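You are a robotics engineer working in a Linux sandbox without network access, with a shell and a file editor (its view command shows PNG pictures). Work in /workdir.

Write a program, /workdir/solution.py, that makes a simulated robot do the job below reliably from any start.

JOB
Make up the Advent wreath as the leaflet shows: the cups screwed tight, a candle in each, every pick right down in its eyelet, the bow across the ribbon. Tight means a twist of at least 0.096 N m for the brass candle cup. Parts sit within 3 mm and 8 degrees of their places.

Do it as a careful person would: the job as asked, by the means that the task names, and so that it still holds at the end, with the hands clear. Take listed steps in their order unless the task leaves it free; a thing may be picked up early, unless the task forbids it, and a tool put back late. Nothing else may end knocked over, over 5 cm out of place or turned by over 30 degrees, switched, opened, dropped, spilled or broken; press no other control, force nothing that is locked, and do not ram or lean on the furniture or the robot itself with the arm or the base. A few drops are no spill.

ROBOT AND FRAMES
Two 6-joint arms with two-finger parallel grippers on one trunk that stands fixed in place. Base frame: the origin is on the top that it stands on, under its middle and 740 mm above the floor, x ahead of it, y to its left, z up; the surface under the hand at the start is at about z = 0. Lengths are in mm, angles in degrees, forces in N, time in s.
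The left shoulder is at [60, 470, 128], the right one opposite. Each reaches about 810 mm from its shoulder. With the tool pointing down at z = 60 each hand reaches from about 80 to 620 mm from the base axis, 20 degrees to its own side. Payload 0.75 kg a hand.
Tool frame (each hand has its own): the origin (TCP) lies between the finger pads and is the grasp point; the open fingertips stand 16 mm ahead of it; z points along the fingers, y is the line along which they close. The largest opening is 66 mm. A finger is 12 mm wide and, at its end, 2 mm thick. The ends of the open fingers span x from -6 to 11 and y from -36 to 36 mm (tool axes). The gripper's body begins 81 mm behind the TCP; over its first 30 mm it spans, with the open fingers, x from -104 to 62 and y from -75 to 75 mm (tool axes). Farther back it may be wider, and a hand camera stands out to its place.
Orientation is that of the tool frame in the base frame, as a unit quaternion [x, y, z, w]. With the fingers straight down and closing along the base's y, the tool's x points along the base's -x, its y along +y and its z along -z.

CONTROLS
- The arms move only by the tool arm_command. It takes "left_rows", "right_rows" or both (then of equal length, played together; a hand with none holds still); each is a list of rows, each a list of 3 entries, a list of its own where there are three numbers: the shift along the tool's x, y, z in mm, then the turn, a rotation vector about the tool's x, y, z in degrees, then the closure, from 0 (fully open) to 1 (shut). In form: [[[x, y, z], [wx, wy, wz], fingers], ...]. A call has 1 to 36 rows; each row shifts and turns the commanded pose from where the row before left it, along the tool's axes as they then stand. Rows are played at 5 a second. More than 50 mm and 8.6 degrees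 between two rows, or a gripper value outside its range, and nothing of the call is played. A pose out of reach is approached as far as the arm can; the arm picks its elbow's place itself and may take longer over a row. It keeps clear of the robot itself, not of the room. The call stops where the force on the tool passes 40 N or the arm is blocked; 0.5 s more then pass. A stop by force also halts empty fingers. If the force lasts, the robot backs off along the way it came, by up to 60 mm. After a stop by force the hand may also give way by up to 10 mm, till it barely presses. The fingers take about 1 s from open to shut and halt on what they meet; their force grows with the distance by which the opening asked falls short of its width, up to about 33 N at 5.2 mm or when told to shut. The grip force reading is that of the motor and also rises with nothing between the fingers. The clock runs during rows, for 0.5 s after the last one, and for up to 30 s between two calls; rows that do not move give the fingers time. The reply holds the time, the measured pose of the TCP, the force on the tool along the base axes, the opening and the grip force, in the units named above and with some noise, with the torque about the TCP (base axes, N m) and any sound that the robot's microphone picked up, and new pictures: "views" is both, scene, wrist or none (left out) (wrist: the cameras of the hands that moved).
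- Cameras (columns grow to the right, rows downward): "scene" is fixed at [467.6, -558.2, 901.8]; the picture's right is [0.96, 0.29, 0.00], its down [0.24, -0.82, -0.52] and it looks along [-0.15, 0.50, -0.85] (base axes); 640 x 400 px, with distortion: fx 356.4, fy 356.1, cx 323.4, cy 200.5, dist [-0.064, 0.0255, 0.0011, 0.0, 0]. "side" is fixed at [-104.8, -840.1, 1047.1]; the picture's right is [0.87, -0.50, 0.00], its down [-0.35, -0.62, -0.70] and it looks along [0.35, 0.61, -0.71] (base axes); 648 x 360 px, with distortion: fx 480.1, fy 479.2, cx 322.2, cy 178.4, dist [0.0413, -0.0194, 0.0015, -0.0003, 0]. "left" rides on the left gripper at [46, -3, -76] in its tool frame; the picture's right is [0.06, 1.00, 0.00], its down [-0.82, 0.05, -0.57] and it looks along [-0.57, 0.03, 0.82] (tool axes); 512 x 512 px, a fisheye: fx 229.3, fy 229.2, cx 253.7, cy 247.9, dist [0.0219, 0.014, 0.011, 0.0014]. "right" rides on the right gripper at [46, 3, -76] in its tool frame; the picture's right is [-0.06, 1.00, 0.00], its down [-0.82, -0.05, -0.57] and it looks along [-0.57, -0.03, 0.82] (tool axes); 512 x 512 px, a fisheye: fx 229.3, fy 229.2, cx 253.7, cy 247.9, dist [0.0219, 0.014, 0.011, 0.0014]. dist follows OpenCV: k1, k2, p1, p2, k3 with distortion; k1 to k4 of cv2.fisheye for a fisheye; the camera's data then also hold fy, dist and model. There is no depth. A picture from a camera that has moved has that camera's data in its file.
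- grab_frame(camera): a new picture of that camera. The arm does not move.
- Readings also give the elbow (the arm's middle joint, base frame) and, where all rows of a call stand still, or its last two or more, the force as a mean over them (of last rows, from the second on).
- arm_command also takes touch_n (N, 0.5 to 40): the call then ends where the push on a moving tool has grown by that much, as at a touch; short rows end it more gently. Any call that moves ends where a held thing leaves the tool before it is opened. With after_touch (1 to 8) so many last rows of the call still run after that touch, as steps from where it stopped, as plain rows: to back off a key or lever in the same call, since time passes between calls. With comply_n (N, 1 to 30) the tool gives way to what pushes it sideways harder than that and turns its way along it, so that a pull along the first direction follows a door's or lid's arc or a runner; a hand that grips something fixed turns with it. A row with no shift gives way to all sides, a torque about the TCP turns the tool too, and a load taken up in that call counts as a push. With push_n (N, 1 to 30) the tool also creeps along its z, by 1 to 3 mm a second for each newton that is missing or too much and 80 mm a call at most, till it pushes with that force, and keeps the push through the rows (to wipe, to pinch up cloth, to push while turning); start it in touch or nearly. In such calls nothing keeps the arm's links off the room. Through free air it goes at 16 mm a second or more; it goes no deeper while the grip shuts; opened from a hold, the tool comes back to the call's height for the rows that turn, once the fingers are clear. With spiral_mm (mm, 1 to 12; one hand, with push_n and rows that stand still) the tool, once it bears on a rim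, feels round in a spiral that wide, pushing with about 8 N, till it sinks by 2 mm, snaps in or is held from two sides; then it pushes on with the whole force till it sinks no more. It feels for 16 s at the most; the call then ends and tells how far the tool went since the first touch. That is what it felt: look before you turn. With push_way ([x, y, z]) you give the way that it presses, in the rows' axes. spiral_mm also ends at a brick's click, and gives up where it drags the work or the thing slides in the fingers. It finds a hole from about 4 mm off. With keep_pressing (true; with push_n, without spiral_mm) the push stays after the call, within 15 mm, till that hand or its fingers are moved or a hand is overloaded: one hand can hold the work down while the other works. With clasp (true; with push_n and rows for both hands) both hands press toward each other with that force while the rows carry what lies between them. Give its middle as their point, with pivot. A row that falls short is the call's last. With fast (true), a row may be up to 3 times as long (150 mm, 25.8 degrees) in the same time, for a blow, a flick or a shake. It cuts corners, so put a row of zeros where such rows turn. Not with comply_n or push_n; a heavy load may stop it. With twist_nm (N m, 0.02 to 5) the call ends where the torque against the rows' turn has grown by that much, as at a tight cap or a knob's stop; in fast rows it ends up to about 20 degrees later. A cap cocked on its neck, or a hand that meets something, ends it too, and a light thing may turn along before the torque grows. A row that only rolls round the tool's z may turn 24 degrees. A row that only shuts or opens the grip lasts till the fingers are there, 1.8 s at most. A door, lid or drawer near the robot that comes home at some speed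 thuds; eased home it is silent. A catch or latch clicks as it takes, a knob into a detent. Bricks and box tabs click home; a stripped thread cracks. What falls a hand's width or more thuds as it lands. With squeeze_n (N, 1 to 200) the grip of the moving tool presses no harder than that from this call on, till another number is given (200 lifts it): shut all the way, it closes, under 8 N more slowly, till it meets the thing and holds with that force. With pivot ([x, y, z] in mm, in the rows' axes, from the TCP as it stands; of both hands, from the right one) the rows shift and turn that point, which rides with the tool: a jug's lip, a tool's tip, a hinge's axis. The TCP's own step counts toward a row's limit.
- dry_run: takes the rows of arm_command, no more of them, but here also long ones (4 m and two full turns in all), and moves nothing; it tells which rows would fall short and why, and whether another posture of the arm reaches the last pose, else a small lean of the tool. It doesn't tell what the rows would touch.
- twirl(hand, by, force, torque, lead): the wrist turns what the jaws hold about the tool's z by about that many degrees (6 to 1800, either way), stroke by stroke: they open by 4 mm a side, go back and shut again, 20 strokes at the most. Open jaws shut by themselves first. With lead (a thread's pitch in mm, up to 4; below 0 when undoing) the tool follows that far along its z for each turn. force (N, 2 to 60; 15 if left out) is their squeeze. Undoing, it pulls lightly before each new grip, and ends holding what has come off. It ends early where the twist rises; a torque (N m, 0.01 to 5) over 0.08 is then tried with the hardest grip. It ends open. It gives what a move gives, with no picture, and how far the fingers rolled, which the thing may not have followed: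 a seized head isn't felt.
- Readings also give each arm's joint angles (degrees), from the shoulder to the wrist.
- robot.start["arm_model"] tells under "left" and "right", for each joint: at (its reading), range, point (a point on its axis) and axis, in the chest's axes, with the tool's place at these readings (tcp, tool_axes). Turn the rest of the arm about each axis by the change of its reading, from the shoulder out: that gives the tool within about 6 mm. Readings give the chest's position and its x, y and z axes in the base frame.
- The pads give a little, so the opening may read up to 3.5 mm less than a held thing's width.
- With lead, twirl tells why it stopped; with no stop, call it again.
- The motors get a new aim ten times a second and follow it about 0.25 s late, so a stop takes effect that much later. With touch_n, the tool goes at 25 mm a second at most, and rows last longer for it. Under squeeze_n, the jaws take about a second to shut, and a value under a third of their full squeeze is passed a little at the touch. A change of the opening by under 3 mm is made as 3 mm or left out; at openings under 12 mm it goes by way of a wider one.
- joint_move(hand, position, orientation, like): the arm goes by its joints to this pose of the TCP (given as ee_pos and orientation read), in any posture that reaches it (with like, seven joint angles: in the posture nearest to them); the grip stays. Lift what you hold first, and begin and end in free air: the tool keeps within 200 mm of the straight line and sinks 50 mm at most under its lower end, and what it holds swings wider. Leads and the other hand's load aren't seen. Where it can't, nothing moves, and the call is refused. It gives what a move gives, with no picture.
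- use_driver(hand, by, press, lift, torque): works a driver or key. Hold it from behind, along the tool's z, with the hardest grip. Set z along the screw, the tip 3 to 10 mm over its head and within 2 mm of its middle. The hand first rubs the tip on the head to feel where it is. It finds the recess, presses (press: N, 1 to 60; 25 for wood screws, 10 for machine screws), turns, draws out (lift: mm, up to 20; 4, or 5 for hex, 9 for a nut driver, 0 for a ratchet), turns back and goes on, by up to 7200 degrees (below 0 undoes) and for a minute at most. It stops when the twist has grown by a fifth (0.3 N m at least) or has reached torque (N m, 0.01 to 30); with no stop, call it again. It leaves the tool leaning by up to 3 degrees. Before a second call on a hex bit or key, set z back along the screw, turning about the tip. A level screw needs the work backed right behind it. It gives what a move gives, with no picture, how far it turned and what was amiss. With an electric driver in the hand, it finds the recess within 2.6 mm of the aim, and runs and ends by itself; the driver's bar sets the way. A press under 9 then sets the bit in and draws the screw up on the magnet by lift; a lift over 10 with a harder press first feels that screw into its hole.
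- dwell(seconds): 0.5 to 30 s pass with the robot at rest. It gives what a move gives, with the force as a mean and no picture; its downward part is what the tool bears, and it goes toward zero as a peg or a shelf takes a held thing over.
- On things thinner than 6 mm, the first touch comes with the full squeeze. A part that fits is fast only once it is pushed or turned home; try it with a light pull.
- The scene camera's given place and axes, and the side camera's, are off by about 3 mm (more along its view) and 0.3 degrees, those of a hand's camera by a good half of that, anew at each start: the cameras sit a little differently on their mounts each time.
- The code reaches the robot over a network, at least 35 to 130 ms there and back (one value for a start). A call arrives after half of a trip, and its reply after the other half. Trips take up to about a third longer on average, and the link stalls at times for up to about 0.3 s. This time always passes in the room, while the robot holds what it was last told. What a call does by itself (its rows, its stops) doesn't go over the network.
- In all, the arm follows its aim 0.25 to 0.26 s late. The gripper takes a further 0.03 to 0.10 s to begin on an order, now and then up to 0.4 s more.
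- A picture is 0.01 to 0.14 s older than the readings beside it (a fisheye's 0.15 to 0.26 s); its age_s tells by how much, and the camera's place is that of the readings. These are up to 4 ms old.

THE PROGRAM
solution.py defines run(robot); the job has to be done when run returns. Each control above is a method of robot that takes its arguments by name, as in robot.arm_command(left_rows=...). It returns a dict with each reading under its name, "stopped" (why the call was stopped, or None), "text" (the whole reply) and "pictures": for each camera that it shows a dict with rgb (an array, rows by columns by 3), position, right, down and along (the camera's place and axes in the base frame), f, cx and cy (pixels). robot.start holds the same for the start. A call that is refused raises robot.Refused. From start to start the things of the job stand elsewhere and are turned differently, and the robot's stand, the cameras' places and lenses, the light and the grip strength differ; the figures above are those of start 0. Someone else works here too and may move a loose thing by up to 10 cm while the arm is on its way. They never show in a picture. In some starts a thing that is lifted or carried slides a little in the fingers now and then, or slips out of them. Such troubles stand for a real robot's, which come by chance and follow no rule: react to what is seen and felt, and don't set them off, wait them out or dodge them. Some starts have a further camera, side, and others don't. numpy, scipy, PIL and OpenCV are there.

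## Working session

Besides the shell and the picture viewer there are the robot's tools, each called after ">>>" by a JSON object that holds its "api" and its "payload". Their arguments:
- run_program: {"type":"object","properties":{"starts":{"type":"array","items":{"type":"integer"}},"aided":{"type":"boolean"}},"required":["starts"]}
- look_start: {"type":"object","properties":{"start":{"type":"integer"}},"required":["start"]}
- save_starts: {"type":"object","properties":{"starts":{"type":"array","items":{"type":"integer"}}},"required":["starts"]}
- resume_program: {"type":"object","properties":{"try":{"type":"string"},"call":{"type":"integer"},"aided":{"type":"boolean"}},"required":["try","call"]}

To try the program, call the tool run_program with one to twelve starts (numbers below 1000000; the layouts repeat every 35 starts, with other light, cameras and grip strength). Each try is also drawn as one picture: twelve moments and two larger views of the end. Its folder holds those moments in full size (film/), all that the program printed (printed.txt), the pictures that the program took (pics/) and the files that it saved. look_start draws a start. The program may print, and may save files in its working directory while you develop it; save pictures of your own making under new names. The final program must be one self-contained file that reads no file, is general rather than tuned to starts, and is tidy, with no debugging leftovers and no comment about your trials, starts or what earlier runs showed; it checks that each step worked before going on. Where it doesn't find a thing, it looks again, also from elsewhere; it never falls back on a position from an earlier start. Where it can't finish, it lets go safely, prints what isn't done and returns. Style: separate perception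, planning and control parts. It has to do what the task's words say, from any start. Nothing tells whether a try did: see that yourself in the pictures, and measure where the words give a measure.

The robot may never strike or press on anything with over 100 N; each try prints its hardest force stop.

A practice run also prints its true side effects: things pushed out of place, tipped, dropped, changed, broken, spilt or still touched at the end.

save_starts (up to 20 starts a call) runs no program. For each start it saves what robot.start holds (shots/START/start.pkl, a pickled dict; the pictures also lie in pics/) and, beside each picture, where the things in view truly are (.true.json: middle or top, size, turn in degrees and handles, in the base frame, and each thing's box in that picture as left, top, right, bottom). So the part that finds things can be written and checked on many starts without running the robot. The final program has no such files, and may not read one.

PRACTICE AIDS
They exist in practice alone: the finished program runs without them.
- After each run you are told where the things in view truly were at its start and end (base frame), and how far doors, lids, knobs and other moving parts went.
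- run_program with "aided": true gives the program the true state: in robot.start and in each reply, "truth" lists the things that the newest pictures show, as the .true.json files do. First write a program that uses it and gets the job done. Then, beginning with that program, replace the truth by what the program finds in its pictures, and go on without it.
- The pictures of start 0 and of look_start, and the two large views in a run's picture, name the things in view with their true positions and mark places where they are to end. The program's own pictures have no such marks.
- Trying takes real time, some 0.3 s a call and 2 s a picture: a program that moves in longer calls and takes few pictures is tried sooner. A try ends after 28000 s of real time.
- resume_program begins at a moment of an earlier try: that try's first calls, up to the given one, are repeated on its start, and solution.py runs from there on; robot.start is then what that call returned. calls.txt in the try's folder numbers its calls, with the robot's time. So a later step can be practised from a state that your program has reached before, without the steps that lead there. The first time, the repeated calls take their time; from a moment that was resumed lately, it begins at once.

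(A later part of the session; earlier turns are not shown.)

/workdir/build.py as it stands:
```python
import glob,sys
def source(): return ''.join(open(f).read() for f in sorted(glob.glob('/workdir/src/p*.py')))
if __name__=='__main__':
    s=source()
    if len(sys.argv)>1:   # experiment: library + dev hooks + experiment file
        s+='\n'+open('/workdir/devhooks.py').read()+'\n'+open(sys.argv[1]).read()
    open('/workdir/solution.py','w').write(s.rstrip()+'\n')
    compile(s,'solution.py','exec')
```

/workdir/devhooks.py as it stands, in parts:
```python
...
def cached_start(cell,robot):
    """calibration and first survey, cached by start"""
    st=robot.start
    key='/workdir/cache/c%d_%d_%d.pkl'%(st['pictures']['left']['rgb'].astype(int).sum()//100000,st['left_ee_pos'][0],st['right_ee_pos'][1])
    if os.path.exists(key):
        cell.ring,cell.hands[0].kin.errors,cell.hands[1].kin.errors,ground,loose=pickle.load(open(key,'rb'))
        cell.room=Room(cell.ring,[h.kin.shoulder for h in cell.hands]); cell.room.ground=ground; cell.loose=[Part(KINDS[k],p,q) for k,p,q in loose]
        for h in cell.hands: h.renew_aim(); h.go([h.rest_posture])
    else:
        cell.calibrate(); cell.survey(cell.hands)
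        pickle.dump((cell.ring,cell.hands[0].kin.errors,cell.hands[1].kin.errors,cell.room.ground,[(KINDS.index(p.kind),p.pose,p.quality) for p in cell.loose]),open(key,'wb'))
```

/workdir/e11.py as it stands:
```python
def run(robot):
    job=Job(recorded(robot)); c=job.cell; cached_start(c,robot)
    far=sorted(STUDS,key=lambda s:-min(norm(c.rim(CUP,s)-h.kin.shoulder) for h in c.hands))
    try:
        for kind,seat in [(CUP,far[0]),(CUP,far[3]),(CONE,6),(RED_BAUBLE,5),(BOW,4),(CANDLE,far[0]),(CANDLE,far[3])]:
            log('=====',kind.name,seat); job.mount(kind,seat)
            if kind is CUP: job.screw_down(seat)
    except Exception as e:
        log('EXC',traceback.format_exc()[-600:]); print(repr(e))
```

```bash
cd /workdir && sed -i 's/cell.survey(cell.hands)/cell.survey()/' devhooks.py && python build.py e11.py && cat src/p50*.py
```

```text
# ======================================================================================
# Planning: room to move
# ======================================================================================

DOWN = np.diag([-1.0, 1.0, -1.0])

# The hand as balls of x, y, z and radius in the tool frame; a finger's y counts from half the opening.
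FINGER_BALLS = np.array([(x, y, z, radius) for z, y, radius, xs in (
    (14, 1.5, 2, (-3.5, 1, 6)), (7, 2.5, 2.5, (-5, 1, 8)), (-2, 4, 3.5, (-7, 1, 9.5)), (-14, 6.5, 5, (-10, 0, 11)),
    (-28, 10, 7.5, (-13, 0, 13)), (-43, 14, 10, (-15, 0, 15)), (-58, 18, 14, (-14, 16))) for x in xs])
BODY_BALLS = np.array([(x, y, z, 21) for x in (-16, 16) for y in (-62, -31, 0, 31, 62) for z in (-88, -108)]
                      + [(48, 0, -82, 18), (42, 0, -108, 20), (-84, 0, -108, 27), (-50, 0, -125, 25),
                         (0, 0, -140, 38), (0, 0, -175, 38)], float)


def part_balls(part):
    corners = place(part.pose, part.kind.corners[::len(part.kind.corners) // 40])
    return np.column_stack([corners, np.zeros(len(corners))])


def hand_balls(opening, part=None):
    """The hand with what it holds (a part in the tool frame), as balls; the fingers come first."""
    finger = FINGER_BALLS + (0, opening / 2, 0, 0)
    return np.concatenate([finger, finger * (1, -1, 1, 1), BODY_BALLS] + ([part_balls(part)] if part else []))


def moved_balls(pose, balls):
    return np.column_stack([place(pose, balls[:, :3]), balls[:, 3]])


def arm_balls(kin, q, balls):
    """The hand's balls and the arm's links in the base frame."""
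    tool, _, joints = kin.chain(q)
    links = np.r_[np.linspace(joints[1], joints[2], 5)[3:], np.linspace(joints[2], joints[4], 7)[1:]]
    return np.r_[moved_balls(tool, balls), np.column_stack([links, np.full(len(links), 40)])]


def gap_between(first, second):
    return float((cdist(first[:, :3], second[:, :3]) - first[:, 3:] - second[:, 3]).min())


class Room:
    """Height map of what the hands must keep clear of."""

    CELL = 3.0
    CELLS = 240
    MIDDLE = np.array([330.0, 0.0])
    REACHES = np.array([0, 3, 6, 9, 12, 18, 27, 39, 54, 69])

    def __init__(self, ring, shoulders):
        steps = np.arange(-self.CELLS, self.CELLS + 1) * self.CELL
        self.x, self.y = np.meshgrid(self.MIDDLE[0] + steps, self.MIDDLE[1] + steps, indexing="ij")
        # The leaflet leans back behind the mat, square to the ring as it was laid out.
        ahead = level(wrap(4 * ring[2]) / 4)
        beyond = (self.x - ring[0]) * ahead[0] + (self.y - ring[1]) * ahead[1] - 145
        aside = (self.y - ring[1]) * ahead[0] - (self.x - ring[0]) * ahead[1]
        self.fixed = np.where((np.abs(aside) < 220) & (beyond > 0), np.minimum(10 + 1.85 * beyond, 290), 0)
        self.fixed[(self.x > 720) | (np.hypot(self.x, self.y) < 55)] = 900
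        for shoulder in shoulders:
            self.fixed[np.hypot(self.x - shoulder[0], self.y - shoulder[1]) < 105] = 110
        self.ground = np.full(self.x.shape, MAT_Z)
        self.heights = self.layers = None

    def cells(self, points):
        return tuple(np.clip(np.round((points[..., :2] - self.MIDDLE) / self.CELL).astype(int) + self.CELLS, 0, 2 * self.CELLS).T)

    def map_ground(self, views):
        """Take the bare table, the mat and the wooden racks from these views."""
        for surface, z, height in (("mat", MAT_Z, MAT_Z), ("table", 0, 0), ("wood", RACK_Z, RACK_Z)):
            both = [view.from_above(np.dstack([view.evidence(surface), view.seen]), self.MIDDLE, self.CELLS, self.CELL, z) for view in views]
            evidence, seen = np.moveaxis(sum(both), -1, 0)
            sure = np.uint8((evidence > 0.1 * seen) & (seen > 1.5))
            sure = cv2.morphologyEx(cv2.morphologyEx(sure, cv2.MORPH_OPEN, np.ones((3, 3))), cv2.MORPH_CLOSE, np.ones((13, 13)))
            self.ground[sure > 0] = height

    def furnish(self, ring, parts):
        """Work out the heights with the ring and these parts in the room."""
        heights = np.maximum(self.fixed, self.ground)
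        off_crest = np.abs(np.hypot(self.x - ring[0], self.y - ring[1]) - RING_RADIUS)
        heights = np.float32(np.maximum(heights, np.where(off_crest < 35, RING_Z - 2 - 0.012 * off_crest ** 2, 0)))
        for part in parts:
            corners = place(part.pose, part.kind.corners)
            for piece, _ in part.kind.pieces:
                cover = cv2.fillConvexPoly(np.zeros_like(heights), cv2.convexHull(np.column_stack(self.cells(corners[piece])[::-1]).astype(np.int32)), 1)
                heights = np.maximum(heights, cover * np.float32(corners[piece][:, 2].max()))
        layers = [heights]
        for step in np.diff(self.REACHES):
            layers.append(cv2.dilate(layers[-1], cv2.getStructuringElement(cv2.MORPH_ELLIPSE, (int(2 * step / self.CELL) + 1,) * 2)))
        self.heights, self.layers = heights, np.dstack(layers)

    def gaps(self, balls):
        """Each ball's distance from the things in the room."""
        above = balls[:, 2:3] - self.layers[self.cells(balls)]
        return np.minimum(above, self.REACHES + 1.5).max(1) - balls[:, 3]


# ======================================================================================
# Planning: grasps
# ======================================================================================

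class Grasp:
    """A way to hold a kind of part: the tool's pose in the part's frame."""

    def __init__(self, height, width, reach, lean, spin, cost, passing):
        rotation = turn(UP * spin) @ turn(-Y * lean) @ DOWN
        self.tool = frame(UP * height - rotation[:, 2] * reach, rotation)
        self.width, self.cost, self.passing = width, cost, passing
        self.family = (height, lean)
        self.opening = min(width + 18, 66)


def grasp_set(kind, height, width, reach, leans, spins=24, passing=False):
    """Grasps at that height above the tip. A lean above zero lets the camera see the tip; each has its cost."""
    return [Grasp(height + kind.tip[2], width, reach, lean * DEG, k * 2 * np.pi / spins, cost, passing)
            for lean, cost in leans.items() for k in range(spins)]


def head_grasps(kind, height):
    leans = {25: 0.5, 33: 0, 42: 0.3, 52: 1.2, 62: 3, 72: 4, 15: 3, 0: 5, -30: 7, -60: 7, 90: 8, -90: 8, 115: 9, -115: 9}
    return grasp_set(kind, height, 30, 7, leans)


def stem_grasps(kind):
    leans = {sign * lean: cost for lean, cost in ((90, 2), (105, 1), (120, 0.5), (140, 0.5), (160, 1)) for sign in (1, -1)}
    head = part_balls(Part(kind, np.eye(4)))
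    head = head[head[:, 2] > kind.tip[2] + 17]
    return [grasp for grasp in grasp_set(kind, 7, 6, 10, {**leans, 180: 1}, passing=True)
            if kind.round or gap_between(moved_balls(grasp.tool, hand_balls(grasp.opening)), head) > 0]


GRASPS = {
    CUP: grasp_set(CUP, 27, 28, 7, {0: 0.6, 12: 0.2, 24: 0, 35: 0.3, 45: 0.8, 55: 1.5, 65: 3, -20: 2, -40: 4, 78: 5, -78: 6})
    + grasp_set(CUP, 12, 42, 8, {100: 8, -100: 8, 130: 8, -130: 8, 160: 8, -160: 8}, passing=True),
    CONE: head_grasps(CONE, 35) + stem_grasps(CONE),
    GOLD_BAUBLE: head_grasps(GOLD_BAUBLE, 36) + stem_grasps(GOLD_BAUBLE),
    RED_BAUBLE: head_grasps(RED_BAUBLE, 36) + stem_grasps(RED_BAUBLE),
    BOW: grasp_set(BOW, 28, 15, 9, {0: 0, 10: 0, -10: 0.3, 20: 0.6, -20: 1.2, 30: 3, -30: 4}, spins=2) + stem_grasps(BOW),
    CANDLE: grasp_set(CANDLE, 72, 22, 3, {15: 1, 30: 0.2, 45: 0, 60: 0.2, 75: 0.8, 90: 2, 0: 2, -30: 4})
    + grasp_set(CANDLE, 74, 22, 8, {55: 2.5, 70: 2.5, 90: 3})
    + grasp_set(CANDLE, 22, 22, 8, {90: 2, 115: 1, 140: 1, -115: 1, -140: 1}, passing=True),
}
# For each lean, grasps all round a cup, clockwise.
SCREW_GRASPS = [grasp_set(CUP, 27, 28, 7, {lean: cost}, spins=36)[::-1]
                for lean, cost in ((0, 0), (10, 1.4), (18, 1.6), (26, 1.8), (34, 2.1), (42, 2.6))]
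SCREW_OPENING = 46


def next_touch(misses, ray):
    """Offset from a seat's rim at which to feel for it next, given the offsets of the touches that missed it.

    The camera judges distance along its ray worst; how high the misses stopped tells about that error.
    """
    steps = np.arange(-8, 8.1, 0.25)
    grid = np.stack(np.meshgrid(steps, steps, [0.0], indexing="ij"), -1)[:, :, 0]
    along = level(bearing(ray))
    height = np.clip(np.median([miss[2] for miss in misses] or [0.0]), -4, 4)
    off = grid + 0.7 * height * along * min(np.tan(between(ray, -UP)), 1.3)
    chance = (1 + ((off @ along / 1.5) ** 2 + (off @ cross(UP, along) / 0.9) ** 2) / 3) ** -2.5
    for miss in misses:
        chance *= 1 - 0.97 * np.exp(-(np.linalg.norm((grid - miss)[..., :2], axis=2) / 1.3) ** 4)
    return grid.reshape(-1, 3)[blur(chance, 2.5).argmax()]


# ======================================================================================
# Planning: postures and routes
# ======================================================================================

class Planner:
    """Finds postures and routes for one arm that keep clear of the room and of the other arm."""

    def __init__(self, room, hand, other):
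        self.room, self.hand, self.kin, self.balls = room, hand, hand.kin, hand.balls
        self.other = arm_balls(other.kin, other.q, other.balls)
        self.prospects = {}

    def clearance(self, q):
        balls = arm_balls(self.kin, q, self.balls)
        return min(float(self.room.gaps(balls).min()), gap_between(balls, self.other))

    def strain(self, q):
        """How awkward a posture is."""
        bent = (q[3] / (55 * DEG)) ** 2 + (q[5] / (110 * DEG)) ** 2
        return bent + 2 * max(0.0, 1 - self.kin.margin(q) / (15 * DEG)) + 1.5 * (q[4] < 0)

    def judge(self, poses, balls, least=0.0):
        """Cost of going through these tool poses, with the first posture; the cost is infinite if one fails."""
        first, q, strain, gap = None, None, 0.0, np.inf
        for pose in poses:
            last, q = q, self.kin.solve(pose, q)
            if q is None or self.kin.margin(q) < 0 or last is not None and np.abs(q - last).max() > 40 * DEG:
                return np.inf, None
            first = q if first is None else first
            gaps = self.room.gaps(arm_balls(self.kin, q, balls))
            gap = min(gap, gaps.min() + 5, gaps[2 * len(FINGER_BALLS):].min())
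            if gaps.min() < least:
                return np.inf, None
            strain = max(strain, self.strain(q))
        return strain + 3 * max(0.0, 1 - gap / 10), first

    def seating(self, held, seat, facing):
        """The best pose of the held part with its tip at the seat's rim, and its cost."""
        kind, best = held.kind, (np.inf, None)
        balls = hand_balls(GRASPS[kind][0].width + 10)
        for spin in np.arange(24) * np.pi / 12 if kind.round else (facing, facing + np.pi):
            pose = frame(seat - kind.tip, turn(UP * spin))
            tool = pose @ inverse(held.pose)
            cost, _ = self.judge([shifted(tool, UP * lift) for lift in (-SEAT_DEPTH[kind], 25)], balls, least=-1.5)
            best = min(best, (cost, pose), key=lambda option: option[0])
        return best

    def picking(self, part, grasp):
        """Cost of taking the part with that grasp."""
        tool = part.pose @ grasp.tool
        if tool[2, 2] > -0.3:
            return np.inf
        poses = [tool, backed(tool, 20), backed(tool, 45), shifted(tool, 35 * UP)]
        return self.judge(poses, hand_balls(grasp.opening), least=-1.5)[0]

    def prospect(self, kind, grasp, seat, facing):
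        """Cost of what follows on a grasp: seating the part, or else passing it to the other hand."""
        if grasp.family not in self.prospects:
            cost = 15 if grasp.passing else self.seating(Part(kind, inverse(grasp.tool)), seat, facing)[0]
            self.prospects[grasp.family] = min(cost, 25)
        return self.prospects[grasp.family]

    def best_grasp(self, part, seat, facing):
        """The cost of the cheapest grasp of a loose part, and that grasp."""
        best = (np.inf, None)
        for grasp in sorted(GRASPS[part.kind], key=lambda grasp: grasp.cost):
            cost = grasp.cost + self.prospect(part.kind, grasp, seat, facing) if grasp.cost < best[0] else np.inf
            if cost < best[0]:
                best = min(best, (cost + self.picking(part, grasp), grasp), key=lambda option: option[0])
        return best

    def taking_over(self, giver, seat, facing):
        """A grasp of the part that the giver's hand holds, and the posture in which that hand offers it."""
        held, options = giver.hand.held, []
        in_the_way = np.r_[hand_balls(giver.hand.opening), hand_balls(giver.hand.opening + 14)]
        for grasp in GRASPS[held.kind]:
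            tool = held.pose @ grasp.tool
            gap = min(gap_between(moved_balls(backed(tool, back), hand_balls(grasp.opening)), in_the_way) for back in (0, 25))
            if gap > 2.5:
                options.append((grasp.cost + self.prospect(held.kind, grasp, seat, facing) + 4 * max(0.0, 1 - gap / 10), grasp))
        best = (np.inf, None, None)
        for cost, grasp in sorted(options, key=lambda option: option[0])[:40]:
            if cost + 2 < best[0]:
                strain, posture = self._meeting(giver, held.pose @ grasp.tool, hand_balls(grasp.opening))
                best = min(best, (cost + strain, grasp, posture), key=lambda option: option[0])
        return best[1:]

    def _meeting(self, giver, relative, balls):
        """Cost and the giver's posture for the best place where this tool has that pose in the giver's tool frame."""
        across = unit(self.kin.shoulder - giver.kin.shoulder)
        pair = axes(UP - relative[:3, 2], UP + relative[:3, 2] + 0.01 * X)
        best, loaded = (np.inf, None), giver.balls
        for x, z, roll, slope, yaw in itertools.product((190, 290), (130, 200, 270), (0, 40, -40, 90, -90, 180), (0, 30, -30), (0, 30, -30)):
            rotation = turn(UP * yaw * DEG) @ turn(X * slope * DEG) @ turn(Y * roll * DEG) @ axes(across, -UP) @ pair.T
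            offer = frame((x, 0, z), rotation)
            cost, posture = giver.judge([offer, backed(offer, 45)], loaded, least=20)
            if cost < best[0]:
                cost += z / 150 + self.judge([backed(offer @ relative, 45), offer @ relative], balls, least=20)[0]
                best = min(best, (cost, posture), key=lambda option: option[0])
        return best

    def strokes(self, cup):
        """The merit of the best run of grasps that follow a cup clockwise, and these grasps."""
        best, balls = (-np.inf, None), hand_balls(SCREW_OPENING)
        for grasps in SCREW_GRASPS:
            postures = [self.judge([cup.pose @ grasp.tool], balls, least=3)[1] for grasp in grasps]
            run, last = [], None
            for grasp, q in 2 * list(zip(grasps, postures)):
                if q is None or max(abs(q[5]) / 155, abs(q[3]) / 70) > DEG or self.kin.solve(backed(cup.pose @ grasp.tool, 40)) is None:
                    run = []
                    continue
                run, last = run + [grasp] if run and np.abs(q - last).max() < 40 * DEG else [grasp], q
                if len(run) > 3:
                    best = max(best, (len(run) / (1 + grasp.cost), run), key=lambda option: option[0])
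        return best

    def free_spot(self):
        """A tool pose in which the held part rests on bare ground, upright if it can be."""
        held, pose = self.hand.held, self.hand.pose
        steps, balls = np.arange(-240, 241, 30), hand_balls(self.hand.opening + 16, held)
        spots = [pose[:3, 3] * (1, 1, 0) + (x, y, 0) for x, y in sorted(itertools.product(steps, steps), key=norm)]
        for spot in spots:
            ground, around = self.room.layers[self.room.cells(spot)][[0, -2]]
            down = axes(-UP, self.kin.shoulder - spot)
            for rotation in (swing(down @ held.pose[:3, 2], UP) @ down, down) * int(ground == around <= MAT_Z):
                lowest = place(frame(spot, rotation) @ held.pose, held.kind.corners)[:, 2].min()
                tool = frame(spot + UP * (ground - lowest), rotation)
                if self.judge([shifted(tool, 30 * UP), tool], balls, least=-3)[0] < np.inf:
                    return tool
        raise Trouble(f"there is no room to put the {held.kind.name} down")

    def viewpoints(self, target, count, seen_from=()):
        """Postures that show the target from directions as far apart as can be."""
        options, mount, balls = [], self.kin.mount(), np.r_[self.balls, hand_balls(20)]
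        outward = level(bearing(target - self.kin.shoulder))
        for azimuth, slope, distance, nod, lean in itertools.product(range(0, 360, 30), (25, 50), (140, 180, 230), (0, 25), (0, 25)):
            way = level(azimuth * DEG) * np.sin(slope * DEG) - UP * np.cos(slope * DEG)
            rotation = turn(cross(outward, UP) * lean * DEG) @ turn(UP * azimuth * DEG) @ turn(-Y * nod * DEG) @ DOWN
            ray = way @ rotation @ mount[:3, :3]
            if abs(ray[0]) > 0.12 and ray[1] > -0.35 or not -0.7 < ray[1] < 0.35:
                continue
            cost, q = self.judge([frame(target - way * distance - rotation @ mount[:3, 3], rotation)], balls, least=18)
            if q is not None:
                line = np.column_stack([target - way * np.arange(24, distance, 8)[:, None], np.zeros(len(np.arange(24, distance, 8)))])
                options.append((0.3 * cost + distance / 100 + 2 * (self.room.gaps(line).min() < 10), way, q))
        chosen, ways = [], list(seen_from)
        while options and len(chosen) < count:
            _, way, q = min(options, key=lambda option: option[0] - 3 * min([between(option[1], w) for w in ways] + [1.2]))
            chosen.append(q)
            ways.append(way)
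        return chosen

    def plain_background(self, tool):
        """A posture near that tool pose in which the held part is seen against the bare ground."""
        held, steps = self.hand.held, np.arange(-180, 181, 30)
        eye, tip, middle = place(tool, [self.kin.mount()[:3, 3], held.tip, held.middle])
        shifts = [np.array([x, y, z]) for x in steps for y in steps for z in (25, 50)]
        for shift in sorted(shifts, key=norm):
            rays = [point + shift + unit(point - eye) * np.arange(0, length, 10)[:, None] for point, length in ((tip, 300), (middle, 150))]
            behind = np.concatenate(rays)
            behind = behind[behind[:, 2] > MAT_Z + 8]
            if np.all(self.room.layers[self.room.cells(behind)][:, 5] < behind[:, 2]):
                _, q = self.judge([shifted(tool, shift)], self.balls, least=14)
                if q is not None:
                    return q
        return self.hand.q

    def lookouts(self, tool, view, points):
        """Postures near that tool pose from which the points are seen past the fingers and the load of that view."""
        steps = np.arange(-60, 61, 10)
        shifts = sorted((np.array([x, y, z]) for x in steps for y in steps for z in (22, 36, 54)), key=norm)
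        while shifts:
            shift = shifts.pop(0)
            if view.sample(view.seen, view.project(points, shifted(tool, shift) @ self.kin.mount())[None]).min() > 0.5:
                _, q = self.judge([shifted(tool, shift)], self.balls, least=10)
                if q is not None:
                    yield q
                    shifts = [other for other in shifts if norm(other - shift) > 25]

    def _passable(self, start, end, margin):
        """Whether the way between two postures is clear by the margin; near each end it need be no wider than there."""
        ends = [(self.kin.forward(q)[:3, 3], self.clearance(q) - 2) for q in (start, end)]
        count = int(np.abs((end - start) * (1, 1, 1, 0.5, 0.5, 0.4)).max() / DEG) + 2
        for share in sorted(np.linspace(0, 1, count), key=lambda share: abs(share - 0.5)):
            q = start + (end - start) * share
            gap = self.clearance(q)
            if gap < margin and all(gap < least + 0.2 * max(norm(self.kin.forward(q)[:3, 3] - point) - 15, 0) for point, least in ends):
                return False
        return True

    def _raised(self, q):
        """Postures that are drawn back and up from this one."""
        pose = self.kin.forward(q)
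        inward = level(bearing(self.kin.shoulder - pose[:3, 3]))
        shifts = [-45 * pose[:3, 2], 50 * UP, 60 * UP + 50 * inward, 110 * UP, 120 * UP + 90 * inward, 170 * UP + 150 * inward]
        raised = [self.kin.solve(shifted(pose, shift), q) for shift in shifts]
        return [other for other in raised if other is not None and self.clearance(other) > 12]

    def route(self, goal):
        """Postures to pass on the shortest free way to the goal, the goal included."""
        nodes = np.array([self.hand.q, goal, self.hand.rest_posture, *self._raised(self.hand.q), *self._raised(goal)])
        lengths = cdist(nodes, nodes, "cityblock", w=(6, 5, 4, 1.5, 2, 0.8)) + 0.3
        for margin in (14, 7):
            ways, reached = [(0.0, 0.0, [0])], set()
            while ways:
                _, length, way = heapq.heappop(ways)
                if way[-1] in reached or len(way) > 1 and not self._passable(*nodes[way[-2:]], margin):
                    continue
                if way[-1] == 1:
                    return nodes[way[1:]]
                reached.add(way[-1])
                for node, step in enumerate(lengths[way[-1]]):
                    heapq.heappush(ways, (length + step + lengths[node, 1], length + step, way + [node]))
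        raise Trouble(f"the {self.hand.name} arm finds no free way")
```

```bash
cd /workdir && cat src/p30*.py src/p40*.py
```

```text
# ======================================================================================
# Perception: pictures
# ======================================================================================

def ramp(values, middle, width):
    return np.clip((values - middle) / width, -1, 1)


def blur(image, sigma):
    return cv2.GaussianBlur(image, (0, 0), sigma)


class View:
    """A hand camera's picture with the arm's state at that moment."""

    def __init__(self, kin, picture, reading, opening, balance):
        self.kin, self.reading, self.opening = kin, reading, opening
        self.torques = kin.weight_torques(reading)
        self.rgb = blur(picture["rgb"].astype(np.float32), 0.7) * balance
        logs = np.log(self.rgb + 8)
        self.warmth, self.yellowness = logs[..., 0] - logs[..., 1], logs[..., 1] - logs[..., 2]
        self.maps = {}
        self.update()

    def camera(self, errors=None):
        return self.kin.forward(self.reading + self.kin.joint_errors(self.torques, errors)) @ self.kin.mount(errors)

    def update(self):
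        """Take up the arm's latest calibration."""
        self._set_pose(self.camera(), with_fingers=True)

    def _set_pose(self, pose, with_fingers):
        self.pose, self.maps = pose, {}
        self.seen = np.zeros(self.warmth.shape, np.float32)
        cv2.circle(self.seen, np.int32(self.kin.lens.centre), 250, 1, -1)
        self.seen[410:] = 0
        if with_fingers:
            self.hide_fingers(pose @ inverse(self.kin.mount()), self.opening)

    def of_load(self, kind):
        """The same view in the tool frame. The fingers only hide what is wider than their opening."""
        view = copy.copy(self)
        view._set_pose(self.kin.mount(), with_fingers=kind in (CUP, BOW))
        return view

    def hide_fingers(self, tool, opening):
        for body, side in itertools.product(FINGER, (1, -1)):
            points = np.concatenate([np.linspace(a, b, 4) for a, b in itertools.combinations(body, 2)])
            self._hide_hull(np.int32(np.round(self.project(place(tool, (points + Y * opening / 2) * (1, side, 1))))))

    def hide(self, part):
        pixels = np.int32(np.round(self.project(place(part.pose, part.kind.corners))))
        for piece, _ in part.kind.pieces:
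            self._hide_hull(pixels[piece])

    def _hide_hull(self, pixels):
        hull = cv2.convexHull(pixels)
        cv2.fillConvexPoly(self.seen, hull, 0)
        cv2.polylines(self.seen, [hull], True, 0, 5)

    def project(self, points, pose=None):
        pose = self.pose if pose is None else pose
        return self.kin.lens.pixels((np.asarray(points) - pose[:3, 3]) @ pose[:3, :3])

    def rays(self, pixels):
        return self.kin.lens.rays(pixels) @ self.pose[:3, :3].T

    def on_plane(self, pixels, z):
        rays = self.rays(pixels)
        return self.pose[:3, 3] + rays * ((z - self.pose[2, 3]) / np.minimum(rays[..., 2:], -1e-3))

    def evidence(self, surface):
        """For each pixel, from -1 to 1, how much it looks like that surface; 0 where hidden."""
        if surface not in self.maps:
            self.maps[surface] = np.float32(self._likeness(surface) * self.seen)
        return self.maps[surface]

    def _likeness(self, surface):
        warmth, yellowness = self.warmth, self.yellowness
        if surface == "fitting":
            return np.minimum(ramp(warmth, -0.08, 0.14), ramp(np.maximum(yellowness, 0) - warmth, -0.22, 0.14))
        if surface == "fir":
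            return ramp(-warmth, 0.12, 0.1)
        if surface == "mat":
            return np.minimum(ramp(-warmth, 0.01, 0.03), ramp(-yellowness, 0.02, 0.03))
        if surface == "table":
            return np.minimum.reduce([ramp(warmth, 0.04, 0.03), ramp(-warmth, -0.22, 0.03), ramp(-yellowness, -0.2, 0.03)])
        if surface == "wood":
            wood = np.minimum.reduce([ramp(yellowness, 0.19, 0.03), ramp(-yellowness, -0.6, 0.05), ramp(warmth, 0.03, 0.03)])
            return np.maximum(wood, np.minimum(ramp(warmth, 0.2, 0.03), 0))
        if surface == "stem":
            return np.minimum(ramp(yellowness - warmth, 0.2, 0.12), ramp(-warmth, 0.02, 0.04))
        if surface == "red":
            score = ramp(warmth - 1.5 * np.maximum(yellowness, -0.03), 0.28, 0.14)
            score = np.maximum(score, np.minimum(ramp(self.rgb[..., 0], 200, 25), ramp(-yellowness, -0.03, 0.03)).clip(-1, 0))
        elif surface == "gold":
            score = np.minimum(ramp(yellowness, 0.58, 0.12), ramp(warmth, 0.0, 0.06))
        else:
            warmth, hue = blur(warmth, 1), blur(warmth - yellowness, 1)
            brown = np.minimum.reduce([ramp(warmth, 0.17, 0.05), ramp(hue, -0.04, 0.04), ramp(-hue, -0.2, 0.06)])
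            return cv2.morphologyEx(brown, cv2.MORPH_OPEN, np.ones((5, 5)))
        return cv2.morphologyEx(score, cv2.MORPH_CLOSE, np.ones((3, 3)))

    def sample(self, image, pixels):
        pixels = pixels.astype(np.float32)
        return cv2.remap(image, pixels[..., 0], pixels[..., 1], cv2.INTER_LINEAR)

    def from_above(self, image, middle, cells, size, z):
        """The image laid onto a level plane: a grid of x (rows) by y (columns) round the middle."""
        steps = np.arange(-cells, cells + 1) * size
        x, y = np.meshgrid(middle[0] + steps, middle[1] + steps, indexing="ij")
        return self.sample(image, self.project(np.stack([x, y, np.full_like(x, z)], -1)))


def white_balance(rgb):
    """Gains that give the blue-grey work mat its usual colour."""
    pixels = blur(rgb.astype(np.float32), 2)[::3, ::3].reshape(-1, 3)
    pixels = pixels[(pixels.min(1) > 60) & (pixels.max(1) < 1.35 * pixels.min(1))]
    blueness = pixels[:, 2] / pixels[:, 0]
    mat = np.median(pixels[blueness > np.percentile(blueness, 95) - 0.06], axis=0)
    return (np.array([0.93, 1.0, 1.08]) * mat[1] / mat).astype(np.float32)


# ======================================================================================
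# Perception: the ring
# ======================================================================================

def band_kernel(inside, outside, size):
    """Filter that answers 1 where a band of radii is positive and the bands round it are negative."""
    cells = int(outside[-1][1] / size) + 1
    radius = np.hypot(*np.mgrid[-cells:cells + 1, -cells:cells + 1]) * size
    within = (radius >= inside[0]) & (radius < inside[1])
    around = sum((radius >= a) & (radius < b) for a, b in outside)
    return (within / within.sum() - around / around.sum()).astype(np.float32) / 2


def find_ring_middle(views):
    """Rough middle of the green ring, or None."""
    middle, cells, size = (350.0, 0.0), 110, 4.0
    green = sum(view.from_above(view.evidence("fir"), middle, cells, size, 40) for view in views) / len(views)
    answer = cv2.filter2D(green, -1, band_kernel((72, 120), ((0, 45), (145, 165)), size), borderType=cv2.BORDER_CONSTANT)
    best = np.unravel_index(answer.argmax(), answer.shape)
    return np.array(middle) + (np.array(best) - cells) * size if answer.max() > 0.15 else None


def free_seats(mounted):
    return [seat for seat in range(len(SEAT_ANGLES)) if seat not in [taken for _, taken in mounted]]


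def match_ring(view, ring, mounted, slack, turns, scales=(1.0,)):
    """Best match of the free seats, the mounted parts and the ribbon near a guess: score, ring and scale."""
    size = 1.5
    reach, cells = int(slack / size), int((slack + 122 * max(scales)) / size) + 2

    @functools.cache
    def round_spots(surface, radius, z):
        image = view.from_above(view.evidence(surface), ring, cells, size, z)
        answer = np.maximum(cv2.filter2D(image, -1, band_kernel((0, radius), ((radius + 1, radius + 5),), size)), 0) ** 2
        return blur(cv2.dilate(answer, np.ones((3, 3))), 1.2)

    red = 0.4 * cv2.blur(np.maximum(view.from_above(view.evidence("red"), ring, cells, size, RING_Z), 0), (7, 7))
    marks = [(red, radius, 0.0) for radius in (80, 110)]
    marks += [(round_spots("fitting", 14 if seat in STUDS else 8, RING_Z), RING_RADIUS, SEAT_ANGLES[seat])
              for seat in free_seats(mounted)]
    marks += [(round_spots(kind.colour, 22 if kind is CUP else 17, 61), RING_RADIUS, SEAT_ANGLES[seat])
              for kind, seat in mounted if kind not in (BOW, CANDLE)]
    best = (-1.0, ring, 1.0)
    for angle, scale in itertools.product(ring[2] + np.asarray(turns), scales):
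        total = 0
        for answer, radius, offset in marks:
            i, j = np.round(cells + scale * radius * level(angle + offset)[:2] / size).astype(int)
            total = total + answer[i - reach:i + reach + 1, j - reach:j + reach + 1]
        if total.max() > best[0]:
            shift = (np.array(np.unravel_index(total.argmax(), total.shape)) - reach) * size
            best = (float(total.max()), np.r_[ring[:2] + shift, angle], scale)
    return best


SPOKES = np.array([level(k * np.pi / 16) for k in range(32)])


def measure_seat(view, point, outline):
    """Pixel of the middle of a fitting near the point, or None. Its outline is its radius along each spoke."""
    steps = np.arange(-4, 4.01, 0.25)
    design = np.column_stack([SPOKES[:, :2], np.ones(32)])
    point = np.array(point)
    for _ in range(3):
        pixels = view.project(point + SPOKES[:, None] * (outline[:, None] + steps)[..., None])
        profiles = view.sample(view.evidence("fitting"), pixels)
        sums = np.cumsum(profiles, axis=1)
        last = np.minimum(sums.argmax(1), len(steps) - 2)
        good = (2 * sums.max(1) - sums[:, -1] > 8) & (last > 1) & (last < len(steps) - 3) & (profiles != 0).all(1)
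        if good.sum() < 10:
            return None
        before, after = profiles[np.arange(32), last], profiles[np.arange(32), last + 1]
        edges = steps[last] + 0.25 * np.clip(before / np.maximum(before - after, 1e-3), 0, 1)
        weights = good.astype(float)
        for _ in range(6):
            fit = np.linalg.solve((design.T * weights) @ design + np.diag([0.01, 0.01, 0.5]), (design.T * weights) @ edges)
            weights = good / (1 + ((edges - design @ fit) / 0.4) ** 2)
        point[:2] += fit[:2]
    return view.project(point) if weights.sum() > 15 and abs(fit[2]) < 2 else None


def measure_seats(view, ring, mounted, scale=1.0):
    """Pixels of those free seats that are seen clearly near the guess."""
    found, points = {}, seat_points(ring)
    points[:, :2] = ring[:2] + scale * (points[:, :2] - ring[:2])
    for seat in free_seats(mounted):
        under_ribbon = (seat == RIBBON_EYELET) & (np.abs(SPOKES @ level(ring[2])) > 0.8)
        pixel = measure_seat(view, points[seat], scale * np.where(under_ribbon, 6.9, 14.5 if seat in STUDS else 8.1))
        if pixel is not None:
            found[seat] = pixel
    return found


def calibrate(sightings, ring):
    """Fit the arms' errors and the ring's place to sightings of its seats; returns the ring and the misfit."""
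    kins = list({id(view.kin): view.kin for view, _ in sightings}.values())
    count = len(Kinematics.ERROR_SPREAD)

    def misfit(values):
        points = seat_points(values[:3] * (1, 1, DEG))
        errors = {id(kin): values[3 + i * count:3 + (i + 1) * count] * kin.ERROR_SPREAD for i, kin in enumerate(kins)}
        gaps = [view.project(points[list(found)], view.camera(errors[id(view.kin)])) - list(found.values())
                for view, found in sightings]
        return np.r_[np.concatenate(gaps).ravel() / 1.2, values[3:]]

    guess = np.concatenate([ring / (1, 1, DEG)] + [kin.errors / kin.ERROR_SPREAD for kin in kins])
    fit = least_squares(misfit, guess, loss="soft_l1", max_nfev=25, ftol=1e-4, diff_step=None)
    for i, kin in enumerate(kins):
        kin.errors = fit.x[3 + i * count:3 + (i + 1) * count] * kin.ERROR_SPREAD
    for view, _ in sightings:
        view.update()
    return fit.x[:3] * (1, 1, DEG), 1.2 * float(np.sqrt(np.mean(fit.fun[:-count * len(kins)] ** 2)))


def fit_ring(view, found, ring):
    """The ring's place and its height above the calibrated one, from the seats that one view shows."""
    def misfit(values):
        points = seat_points(ring + values[:3] * (1, 1, DEG)) + UP * values[3]
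        return np.r_[(view.project(points[list(found)]) - list(found.values())).ravel() / 0.5, values / (8, 8, 2, 1.5)]

    values = least_squares(misfit, np.zeros(4), loss="soft_l1").x
    return ring + values[:3] * (1, 1, DEG), values[3]

# ======================================================================================
# Perception: the parts
# ======================================================================================

class Window:
    """A square cut-out of a view, as a pinhole camera aimed at a part would see it."""

    FINE = 3

    def __init__(self, view, centre, half, cell):
        self.view, self.cell, self.cells = view, cell, 2 * int(half / cell)
        self.eye = view.pose[:3, 3]
        self.rotation = axes(centre - self.eye, view.pose[:3, 0])
        self.focal = norm(centre - self.eye) / cell
        steps = (np.arange(2 * self.cells) - self.cells + 0.5) / 2
        u, v = np.meshgrid(steps, steps)
        self.pixels = view.project(self.eye + np.stack([u, v, np.full_like(u, self.focal)], -1) @ self.rotation.T)
        self.seen = self.cut(view.seen)

    def cut(self, image):
        return cv2.resize(self.view.sample(image, self.pixels), (self.cells, self.cells), interpolation=cv2.INTER_AREA)

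    def draw(self, kind, pose, floor=-np.inf):
        """Coverage of each cell by the part's body and by its stem. What is below the floor is sunk in."""
        corners = place(pose, kind.corners)
        corners[:, 2] = np.maximum(corners[:, 2], floor)
        corners = (corners - self.eye) @ self.rotation
        flat = (corners[:, :2] * (self.focal / corners[:, 2:]) + self.cells / 2) * self.FINE - 0.5
        flat = np.int32(flat * 16 + 0.5)
        canvas = np.zeros((self.cells * self.FINE, self.cells * self.FINE, 2), np.uint8)
        stem_in_front = pose[:3, 2] @ self.rotation[:, 2] > 0
        for piece, paint in kind.pieces if stem_in_front else kind.pieces[::-1]:
            cv2.fillConvexPoly(canvas, cv2.convexHull(flat[piece]), paint, cv2.LINE_8, 4)
        return np.float32(cv2.resize(canvas, (self.cells, self.cells), interpolation=cv2.INTER_AREA)) / 255


class Outline:
    """Compares a kind's outline with its colours in some views, and fits its pose to them."""

    def __init__(self, kind, views, centre, cell, slack=12.0):
        self.kind, self.cell = kind, cell
        self.windows = [Window(view, centre, kind.size + slack, cell) for view in views]
        self.targets, self.weights = [], []
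        for window in self.windows:
            evidence = np.dstack([window.cut(window.view.evidence(surface)) for surface in (kind.colour, "stem")])
            target = (evidence / np.maximum(window.seen, 0.1)[..., None] + 1) / 2
            fir = blur(np.maximum(window.cut(window.view.evidence("fir")), 0), 7 / cell)
            stem = (0.4 + 0.6 * target[..., 1]) * np.clip(3 - 5 * fir, 0, 1) * kind.has_stem
            self.targets.append(blur(target, 0.8))
            self.weights.append(np.dstack([np.ones_like(stem), stem]) * (window.seen > 0.9)[..., None] * cell)
        self.target, self.weight = (np.concatenate([a.ravel() for a in arrays]) for arrays in (self.targets, self.weights))

    def coverage(self, pose, floor):
        return np.concatenate([blur(window.draw(self.kind, pose, floor), 0.8).ravel() for window in self.windows])

    def gain(self, pose, floor=-np.inf):
        """Area in mm2 that the part explains at this pose, less the area that it covers wrongly."""
        coverage = self.coverage(pose, floor)
        return float(self.weight ** 2 @ (coverage * (2 * self.target - coverage)))

    def fit(self, pose, prior, spread, floor=-np.inf, rounds=8):
        """Pose that fits best, near the prior within that spread (mm and radians, along the base's axes)."""
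        probes = np.diag([0.7 * self.cell] * 3 + [0.7 * self.cell / 20] * 3)
        stiffness = 3.0 * len(self.windows) / np.asarray(spread) ** 2
        for _ in range(rounds):
            coverage = self.coverage(pose, floor)
            slopes = np.array([(self.coverage(nudged(pose, probe), floor) - coverage) * self.weight / probe.sum() for probe in probes])
            step = np.linalg.solve(slopes @ slopes.T + np.diag(stiffness),
                                   slopes @ ((self.target - coverage) * self.weight) + stiffness * difference(pose, prior))
            length = np.abs(step / probes.sum(0)).max()
            pose = nudged(pose, step * min(1.3, 4 / max(length, 1e-9)))
            if length < 0.1:
                break
        return pose

    def quality(self, pose, floor=-np.inf):
        """From -1 to 1: how well the body's colour fills its outline and ends there."""
        inside, around = np.zeros(2), np.zeros(2)
        reach = np.ones((2 * int(2.5 / self.cell + 0.5) + 1,) * 2)
        for window, target, weight in zip(self.windows, self.targets, self.weights):
            body = window.draw(self.kind, pose, floor)[..., 0]
            near = cv2.dilate(body, reach)
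            for total, zone in ((inside, body), (around, cv2.dilate(near, reach) - near)):
                total += (zone * weight[..., 0] * target[..., 0]).sum(), (zone * weight[..., 0]).sum()
        return float(inside[0] / (inside[1] + 20) - around[0] / (around[1] + 20))


def outline_points(view, kind, pose, floor):
    """Points of the part, in its own frame, that lie on its outline in the view, and the outline's normals there."""
    pixels = np.float32(view.project(place(pose, kind.corners)))
    covered = np.zeros_like(view.seen)
    points, normals = [], []
    for piece, _ in kind.pieces:
        hull = piece.start + cv2.convexHull(pixels[piece], returnPoints=False)[:, 0]
        cv2.fillConvexPoly(covered, np.int32(pixels[hull] * 16), 1, cv2.LINE_8, 4)
        hull = np.r_[hull, hull[0]]
        sides = np.diff(pixels[hull], axis=0)
        way = np.r_[0, np.cumsum(np.linalg.norm(sides, axis=1))]
        stops = np.arange(0.5, way[-1], 1.5)
        points.append(np.column_stack([np.interp(stops, way, column) for column in kind.corners[hull].T]))
        normals.append(unit(sides[np.searchsorted(way, stops) - 1][:, ::-1] * (1, -1)))
    points, normals = np.concatenate(points), np.concatenate(normals)
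    beside = view.project(place(pose, points)) + 2 * normals
    free = view.sample(view.seen - covered, beside[None])[0] > 0.7
    free &= place(pose, points)[:, 2] > floor + 1
    return points[free], normals[free]


def find_edges(view, pixels, normals, reach):
    """Distance along each normal to the clearest change of colour, and how far to trust it."""
    steps = np.arange(-2 * reach - 3, 2 * reach + 4) / 2
    profiles = view.sample(view.rgb, pixels[:, None] + normals[:, None] * steps[:, None])
    change = np.linalg.norm(profiles[:, 4:] - profiles[:, :-4], axis=2)
    best = 1 + (change * np.exp(-0.7 * (steps[2:-2] / reach) ** 2))[:, 1:-1].argmax(1)
    before, peak, after = (change[np.arange(len(best)), best + k] for k in (-1, 0, 1))
    offsets = steps[2:-2][best] + np.clip((after - before) / np.maximum(2 * peak - before - after, 1e-3), -2, 2) / 4
    return offsets, peak ** 2 / (peak ** 2 + 25 ** 2)


def fit_edges(kind, views, pose, prior, spread, floor=-np.inf, wander=0.01):
    """Pose that lays the outline on the pictures' edges, and the share of it that has found one.

    Each picture may be off by about `wander` pixels as a whole.
    """
    probes = np.diag([0.3] * 3 + [0.01] * 3)
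    shifts = np.zeros((len(views), 2))
    stiffness = np.r_[1 / np.asarray(spread) ** 2, np.full(shifts.size, wander ** -2)]
    for reach in (5, 5, 4, 3, 3, 2, 2, 2):
        slopes, offsets, trust = [], [], []
        for k, view in enumerate(views):
            points, normals = outline_points(view, kind, pose, floor)
            if len(points):
                pixels = view.project(place(pose, points))
                slope = np.zeros((len(points), len(stiffness)))
                for j, probe in enumerate(probes):
                    slope[:, j] = ((view.project(place(nudged(pose, probe), points)) - pixels) * normals).sum(1) / probe[j]
                slope[:, 6 + 2 * k:8 + 2 * k] = normals
                for collected, values in zip((slopes, offsets, trust), (slope, *find_edges(view, pixels + shifts[k], normals, reach))):
                    collected.append(values)
        if not slopes:
            return pose, 0.0
        slopes, offsets, trust = map(np.concatenate, (slopes, offsets, trust))
        step, pull = np.zeros(len(stiffness)), stiffness * np.r_[difference(pose, prior), -shifts.ravel()]
        for _ in range(4):
            agreement = 1 / (1 + ((offsets - slopes @ step) / (0.15 * reach ** 1.7)) ** 2)
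            weighted = slopes.T * trust * agreement
            step = np.linalg.solve(weighted @ slopes + np.diag(stiffness), weighted @ offsets + pull)
        pose, shifts = nudged(pose, step[:6]), shifts + step[6:].reshape(-1, 2)
    return pose, float(agreement @ trust / len(trust))


class Part:
    """A part that has been seen."""

    def __init__(self, kind, pose, quality=1.0):
        self.kind, self.pose, self.quality = kind, pose, quality

    @property
    def middle(self):
        return self.pose[:3, 3]

    @property
    def tip(self):
        return place(self.pose, self.kind.tip)

    @property
    def tilt(self):
        return between(self.pose[:3, 2], UP)


UPRIGHT = np.r_[20, 20, 20, np.array([0.3, 0.3, 60]) * DEG]
ANY_WAY = np.r_[20, 20, 20, np.array([40, 40, 40]) * DEG]


def floor_of(part):
    """Height below which a loose part is hidden: a standing candle is sunk in its rack."""
    return RACK_Z if part.kind is CANDLE and part.tilt < 10 * DEG else -np.inf


def views_of(views, point, most):
    """The nearest views that show the point and what is round it."""
    around = point + 12 * np.r_[np.eye(3), -np.eye(3)]
    showing = [view for view in views if view.sample(view.seen, view.project(around)[None]).mean() > 0.6]
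    return sorted(showing, key=lambda view: norm(view.pose[:3, 3] - point))[:most]


def recognise(kind, views, point, lying):
    """The best fit of that kind near the point, standing or else lying: the area explained and the part."""
    outline = Outline(kind, views, point, 2.0, slack=18)
    spins = [0.0] if kind.round else np.arange(6) * np.pi / 6
    floor, spread, tries = (-np.inf, ANY_WAY, 6) if lying else (RACK_Z if kind is CANDLE else -np.inf, UPRIGHT, 1)
    if lying:
        tilts = [turn(level(k * 2 * np.pi / count) * tilt * DEG)
                 for tilt, count in ((0, 1), (35, 6), (65, 10), (100, 12), (140, 6), (180, 1)) for k in range(count)]
        guesses = [frame(point, tilt @ turn(UP * spin)) for tilt in tilts for spin in spins]
    else:
        guesses = [frame(point + UP * lift, turn(UP * spin)) for spin in spins for lift in (-12, 0, 12)]
    guesses.sort(key=lambda guess: -outline.gain(guess, floor))
    fits = [outline.fit(guess, guess, spread, floor, rounds=10) for guess in guesses[:tries]]
    pose = max(fits, key=lambda fit: outline.gain(fit, floor))
    return outline.gain(pose, floor) / len(views), Part(kind, pose, outline.quality(pose, floor))


def coloured_spots(views, colour, middle, reach):
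    """Points near the middle where all views agree on that colour, the clearest first."""
    size, cells, heights = 4.0, int(reach / 4.0), (12, 24, 36, 48, 62)
    layers = []
    for z in heights:
        both = [view.from_above(np.dstack([view.evidence(colour), view.seen]), middle, cells, size, z) for view in views]
        evidence, seen = np.moveaxis(sum(both), -1, 0)
        layers.append(evidence / (seen + 0.3) * (seen > 1.5))
    filled = blur(np.dstack(layers), 1.3)
    best = filled.max(2)
    spots = []
    while best.max() > 0.15:
        i, j = np.unravel_index(best.argmax(), best.shape)
        column = np.maximum(filled[i, j] - 0.7 * best[i, j], 0)
        spots.append(np.r_[middle[:2] + (np.array([i, j]) - cells) * size, column @ heights / column.sum()])
        cv2.circle(best, (int(j), int(i)), 5, 0, -1)
    return spots


def measure(kind, views, guess, spread, floor=-np.inf):
    """The part near a guess of its pose, fitted by its colour and then by its edges."""
    pose = guess
    for cell, slack in ((2.0, 16), (1.0, 4)):
        outline = Outline(kind, views, pose[:3, 3], cell, slack)
        pose = outline.fit(pose, guess, spread, floor)
    pose, _ = fit_edges(kind, views, pose, guess, spread, floor, wander=1.5 if len(views) > 1 else 0.01)
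    return Part(kind, pose, outline.quality(pose, floor))


HELD_SPREAD = np.r_[4, 0.7, 4, np.array([6, 12, 6]) * DEG]


def measure_held(view, held):
    """The part between the fingers, in the tool frame."""
    views, kind = [view.of_load(held.kind)], held.kind
    outline = Outline(kind, views, held.middle, 1.0, 10)
    guesses = [nudged(held.pose, np.r_[0, 0, 0, Y * angle * DEG]) for angle in (0, -12, 12, -28, 28)]
    fits = [outline.fit(guess, held.pose, HELD_SPREAD) for guess in guesses]
    pose = max(fits, key=lambda fit: outline.gain(fit) - 3 * norm(difference(fit, held.pose) / HELD_SPREAD) ** 2)
    pose, _ = fit_edges(kind, views, pose, held.pose, HELD_SPREAD)
    return Part(kind, pose, outline.quality(pose))


def identify(views, point, colour):
    """The likeliest part of that colour near the point, or None."""
    best = (0.0, None)
    for lying in (False, True):
        for kind in [kind for kind in KINDS if kind.colour == colour]:
            gain, part = recognise(kind, views, point, lying)
            lowest = place(part.pose, kind.corners)[:, 2].min()
            if part.quality > 0.45 and -9 < lowest < (25 if kind is CANDLE and not lying else 70):
                best = max(best, (gain * (0.95 if lying else 1) - 12 * lying, part), key=lambda option: option[0])
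    return best[1]
```

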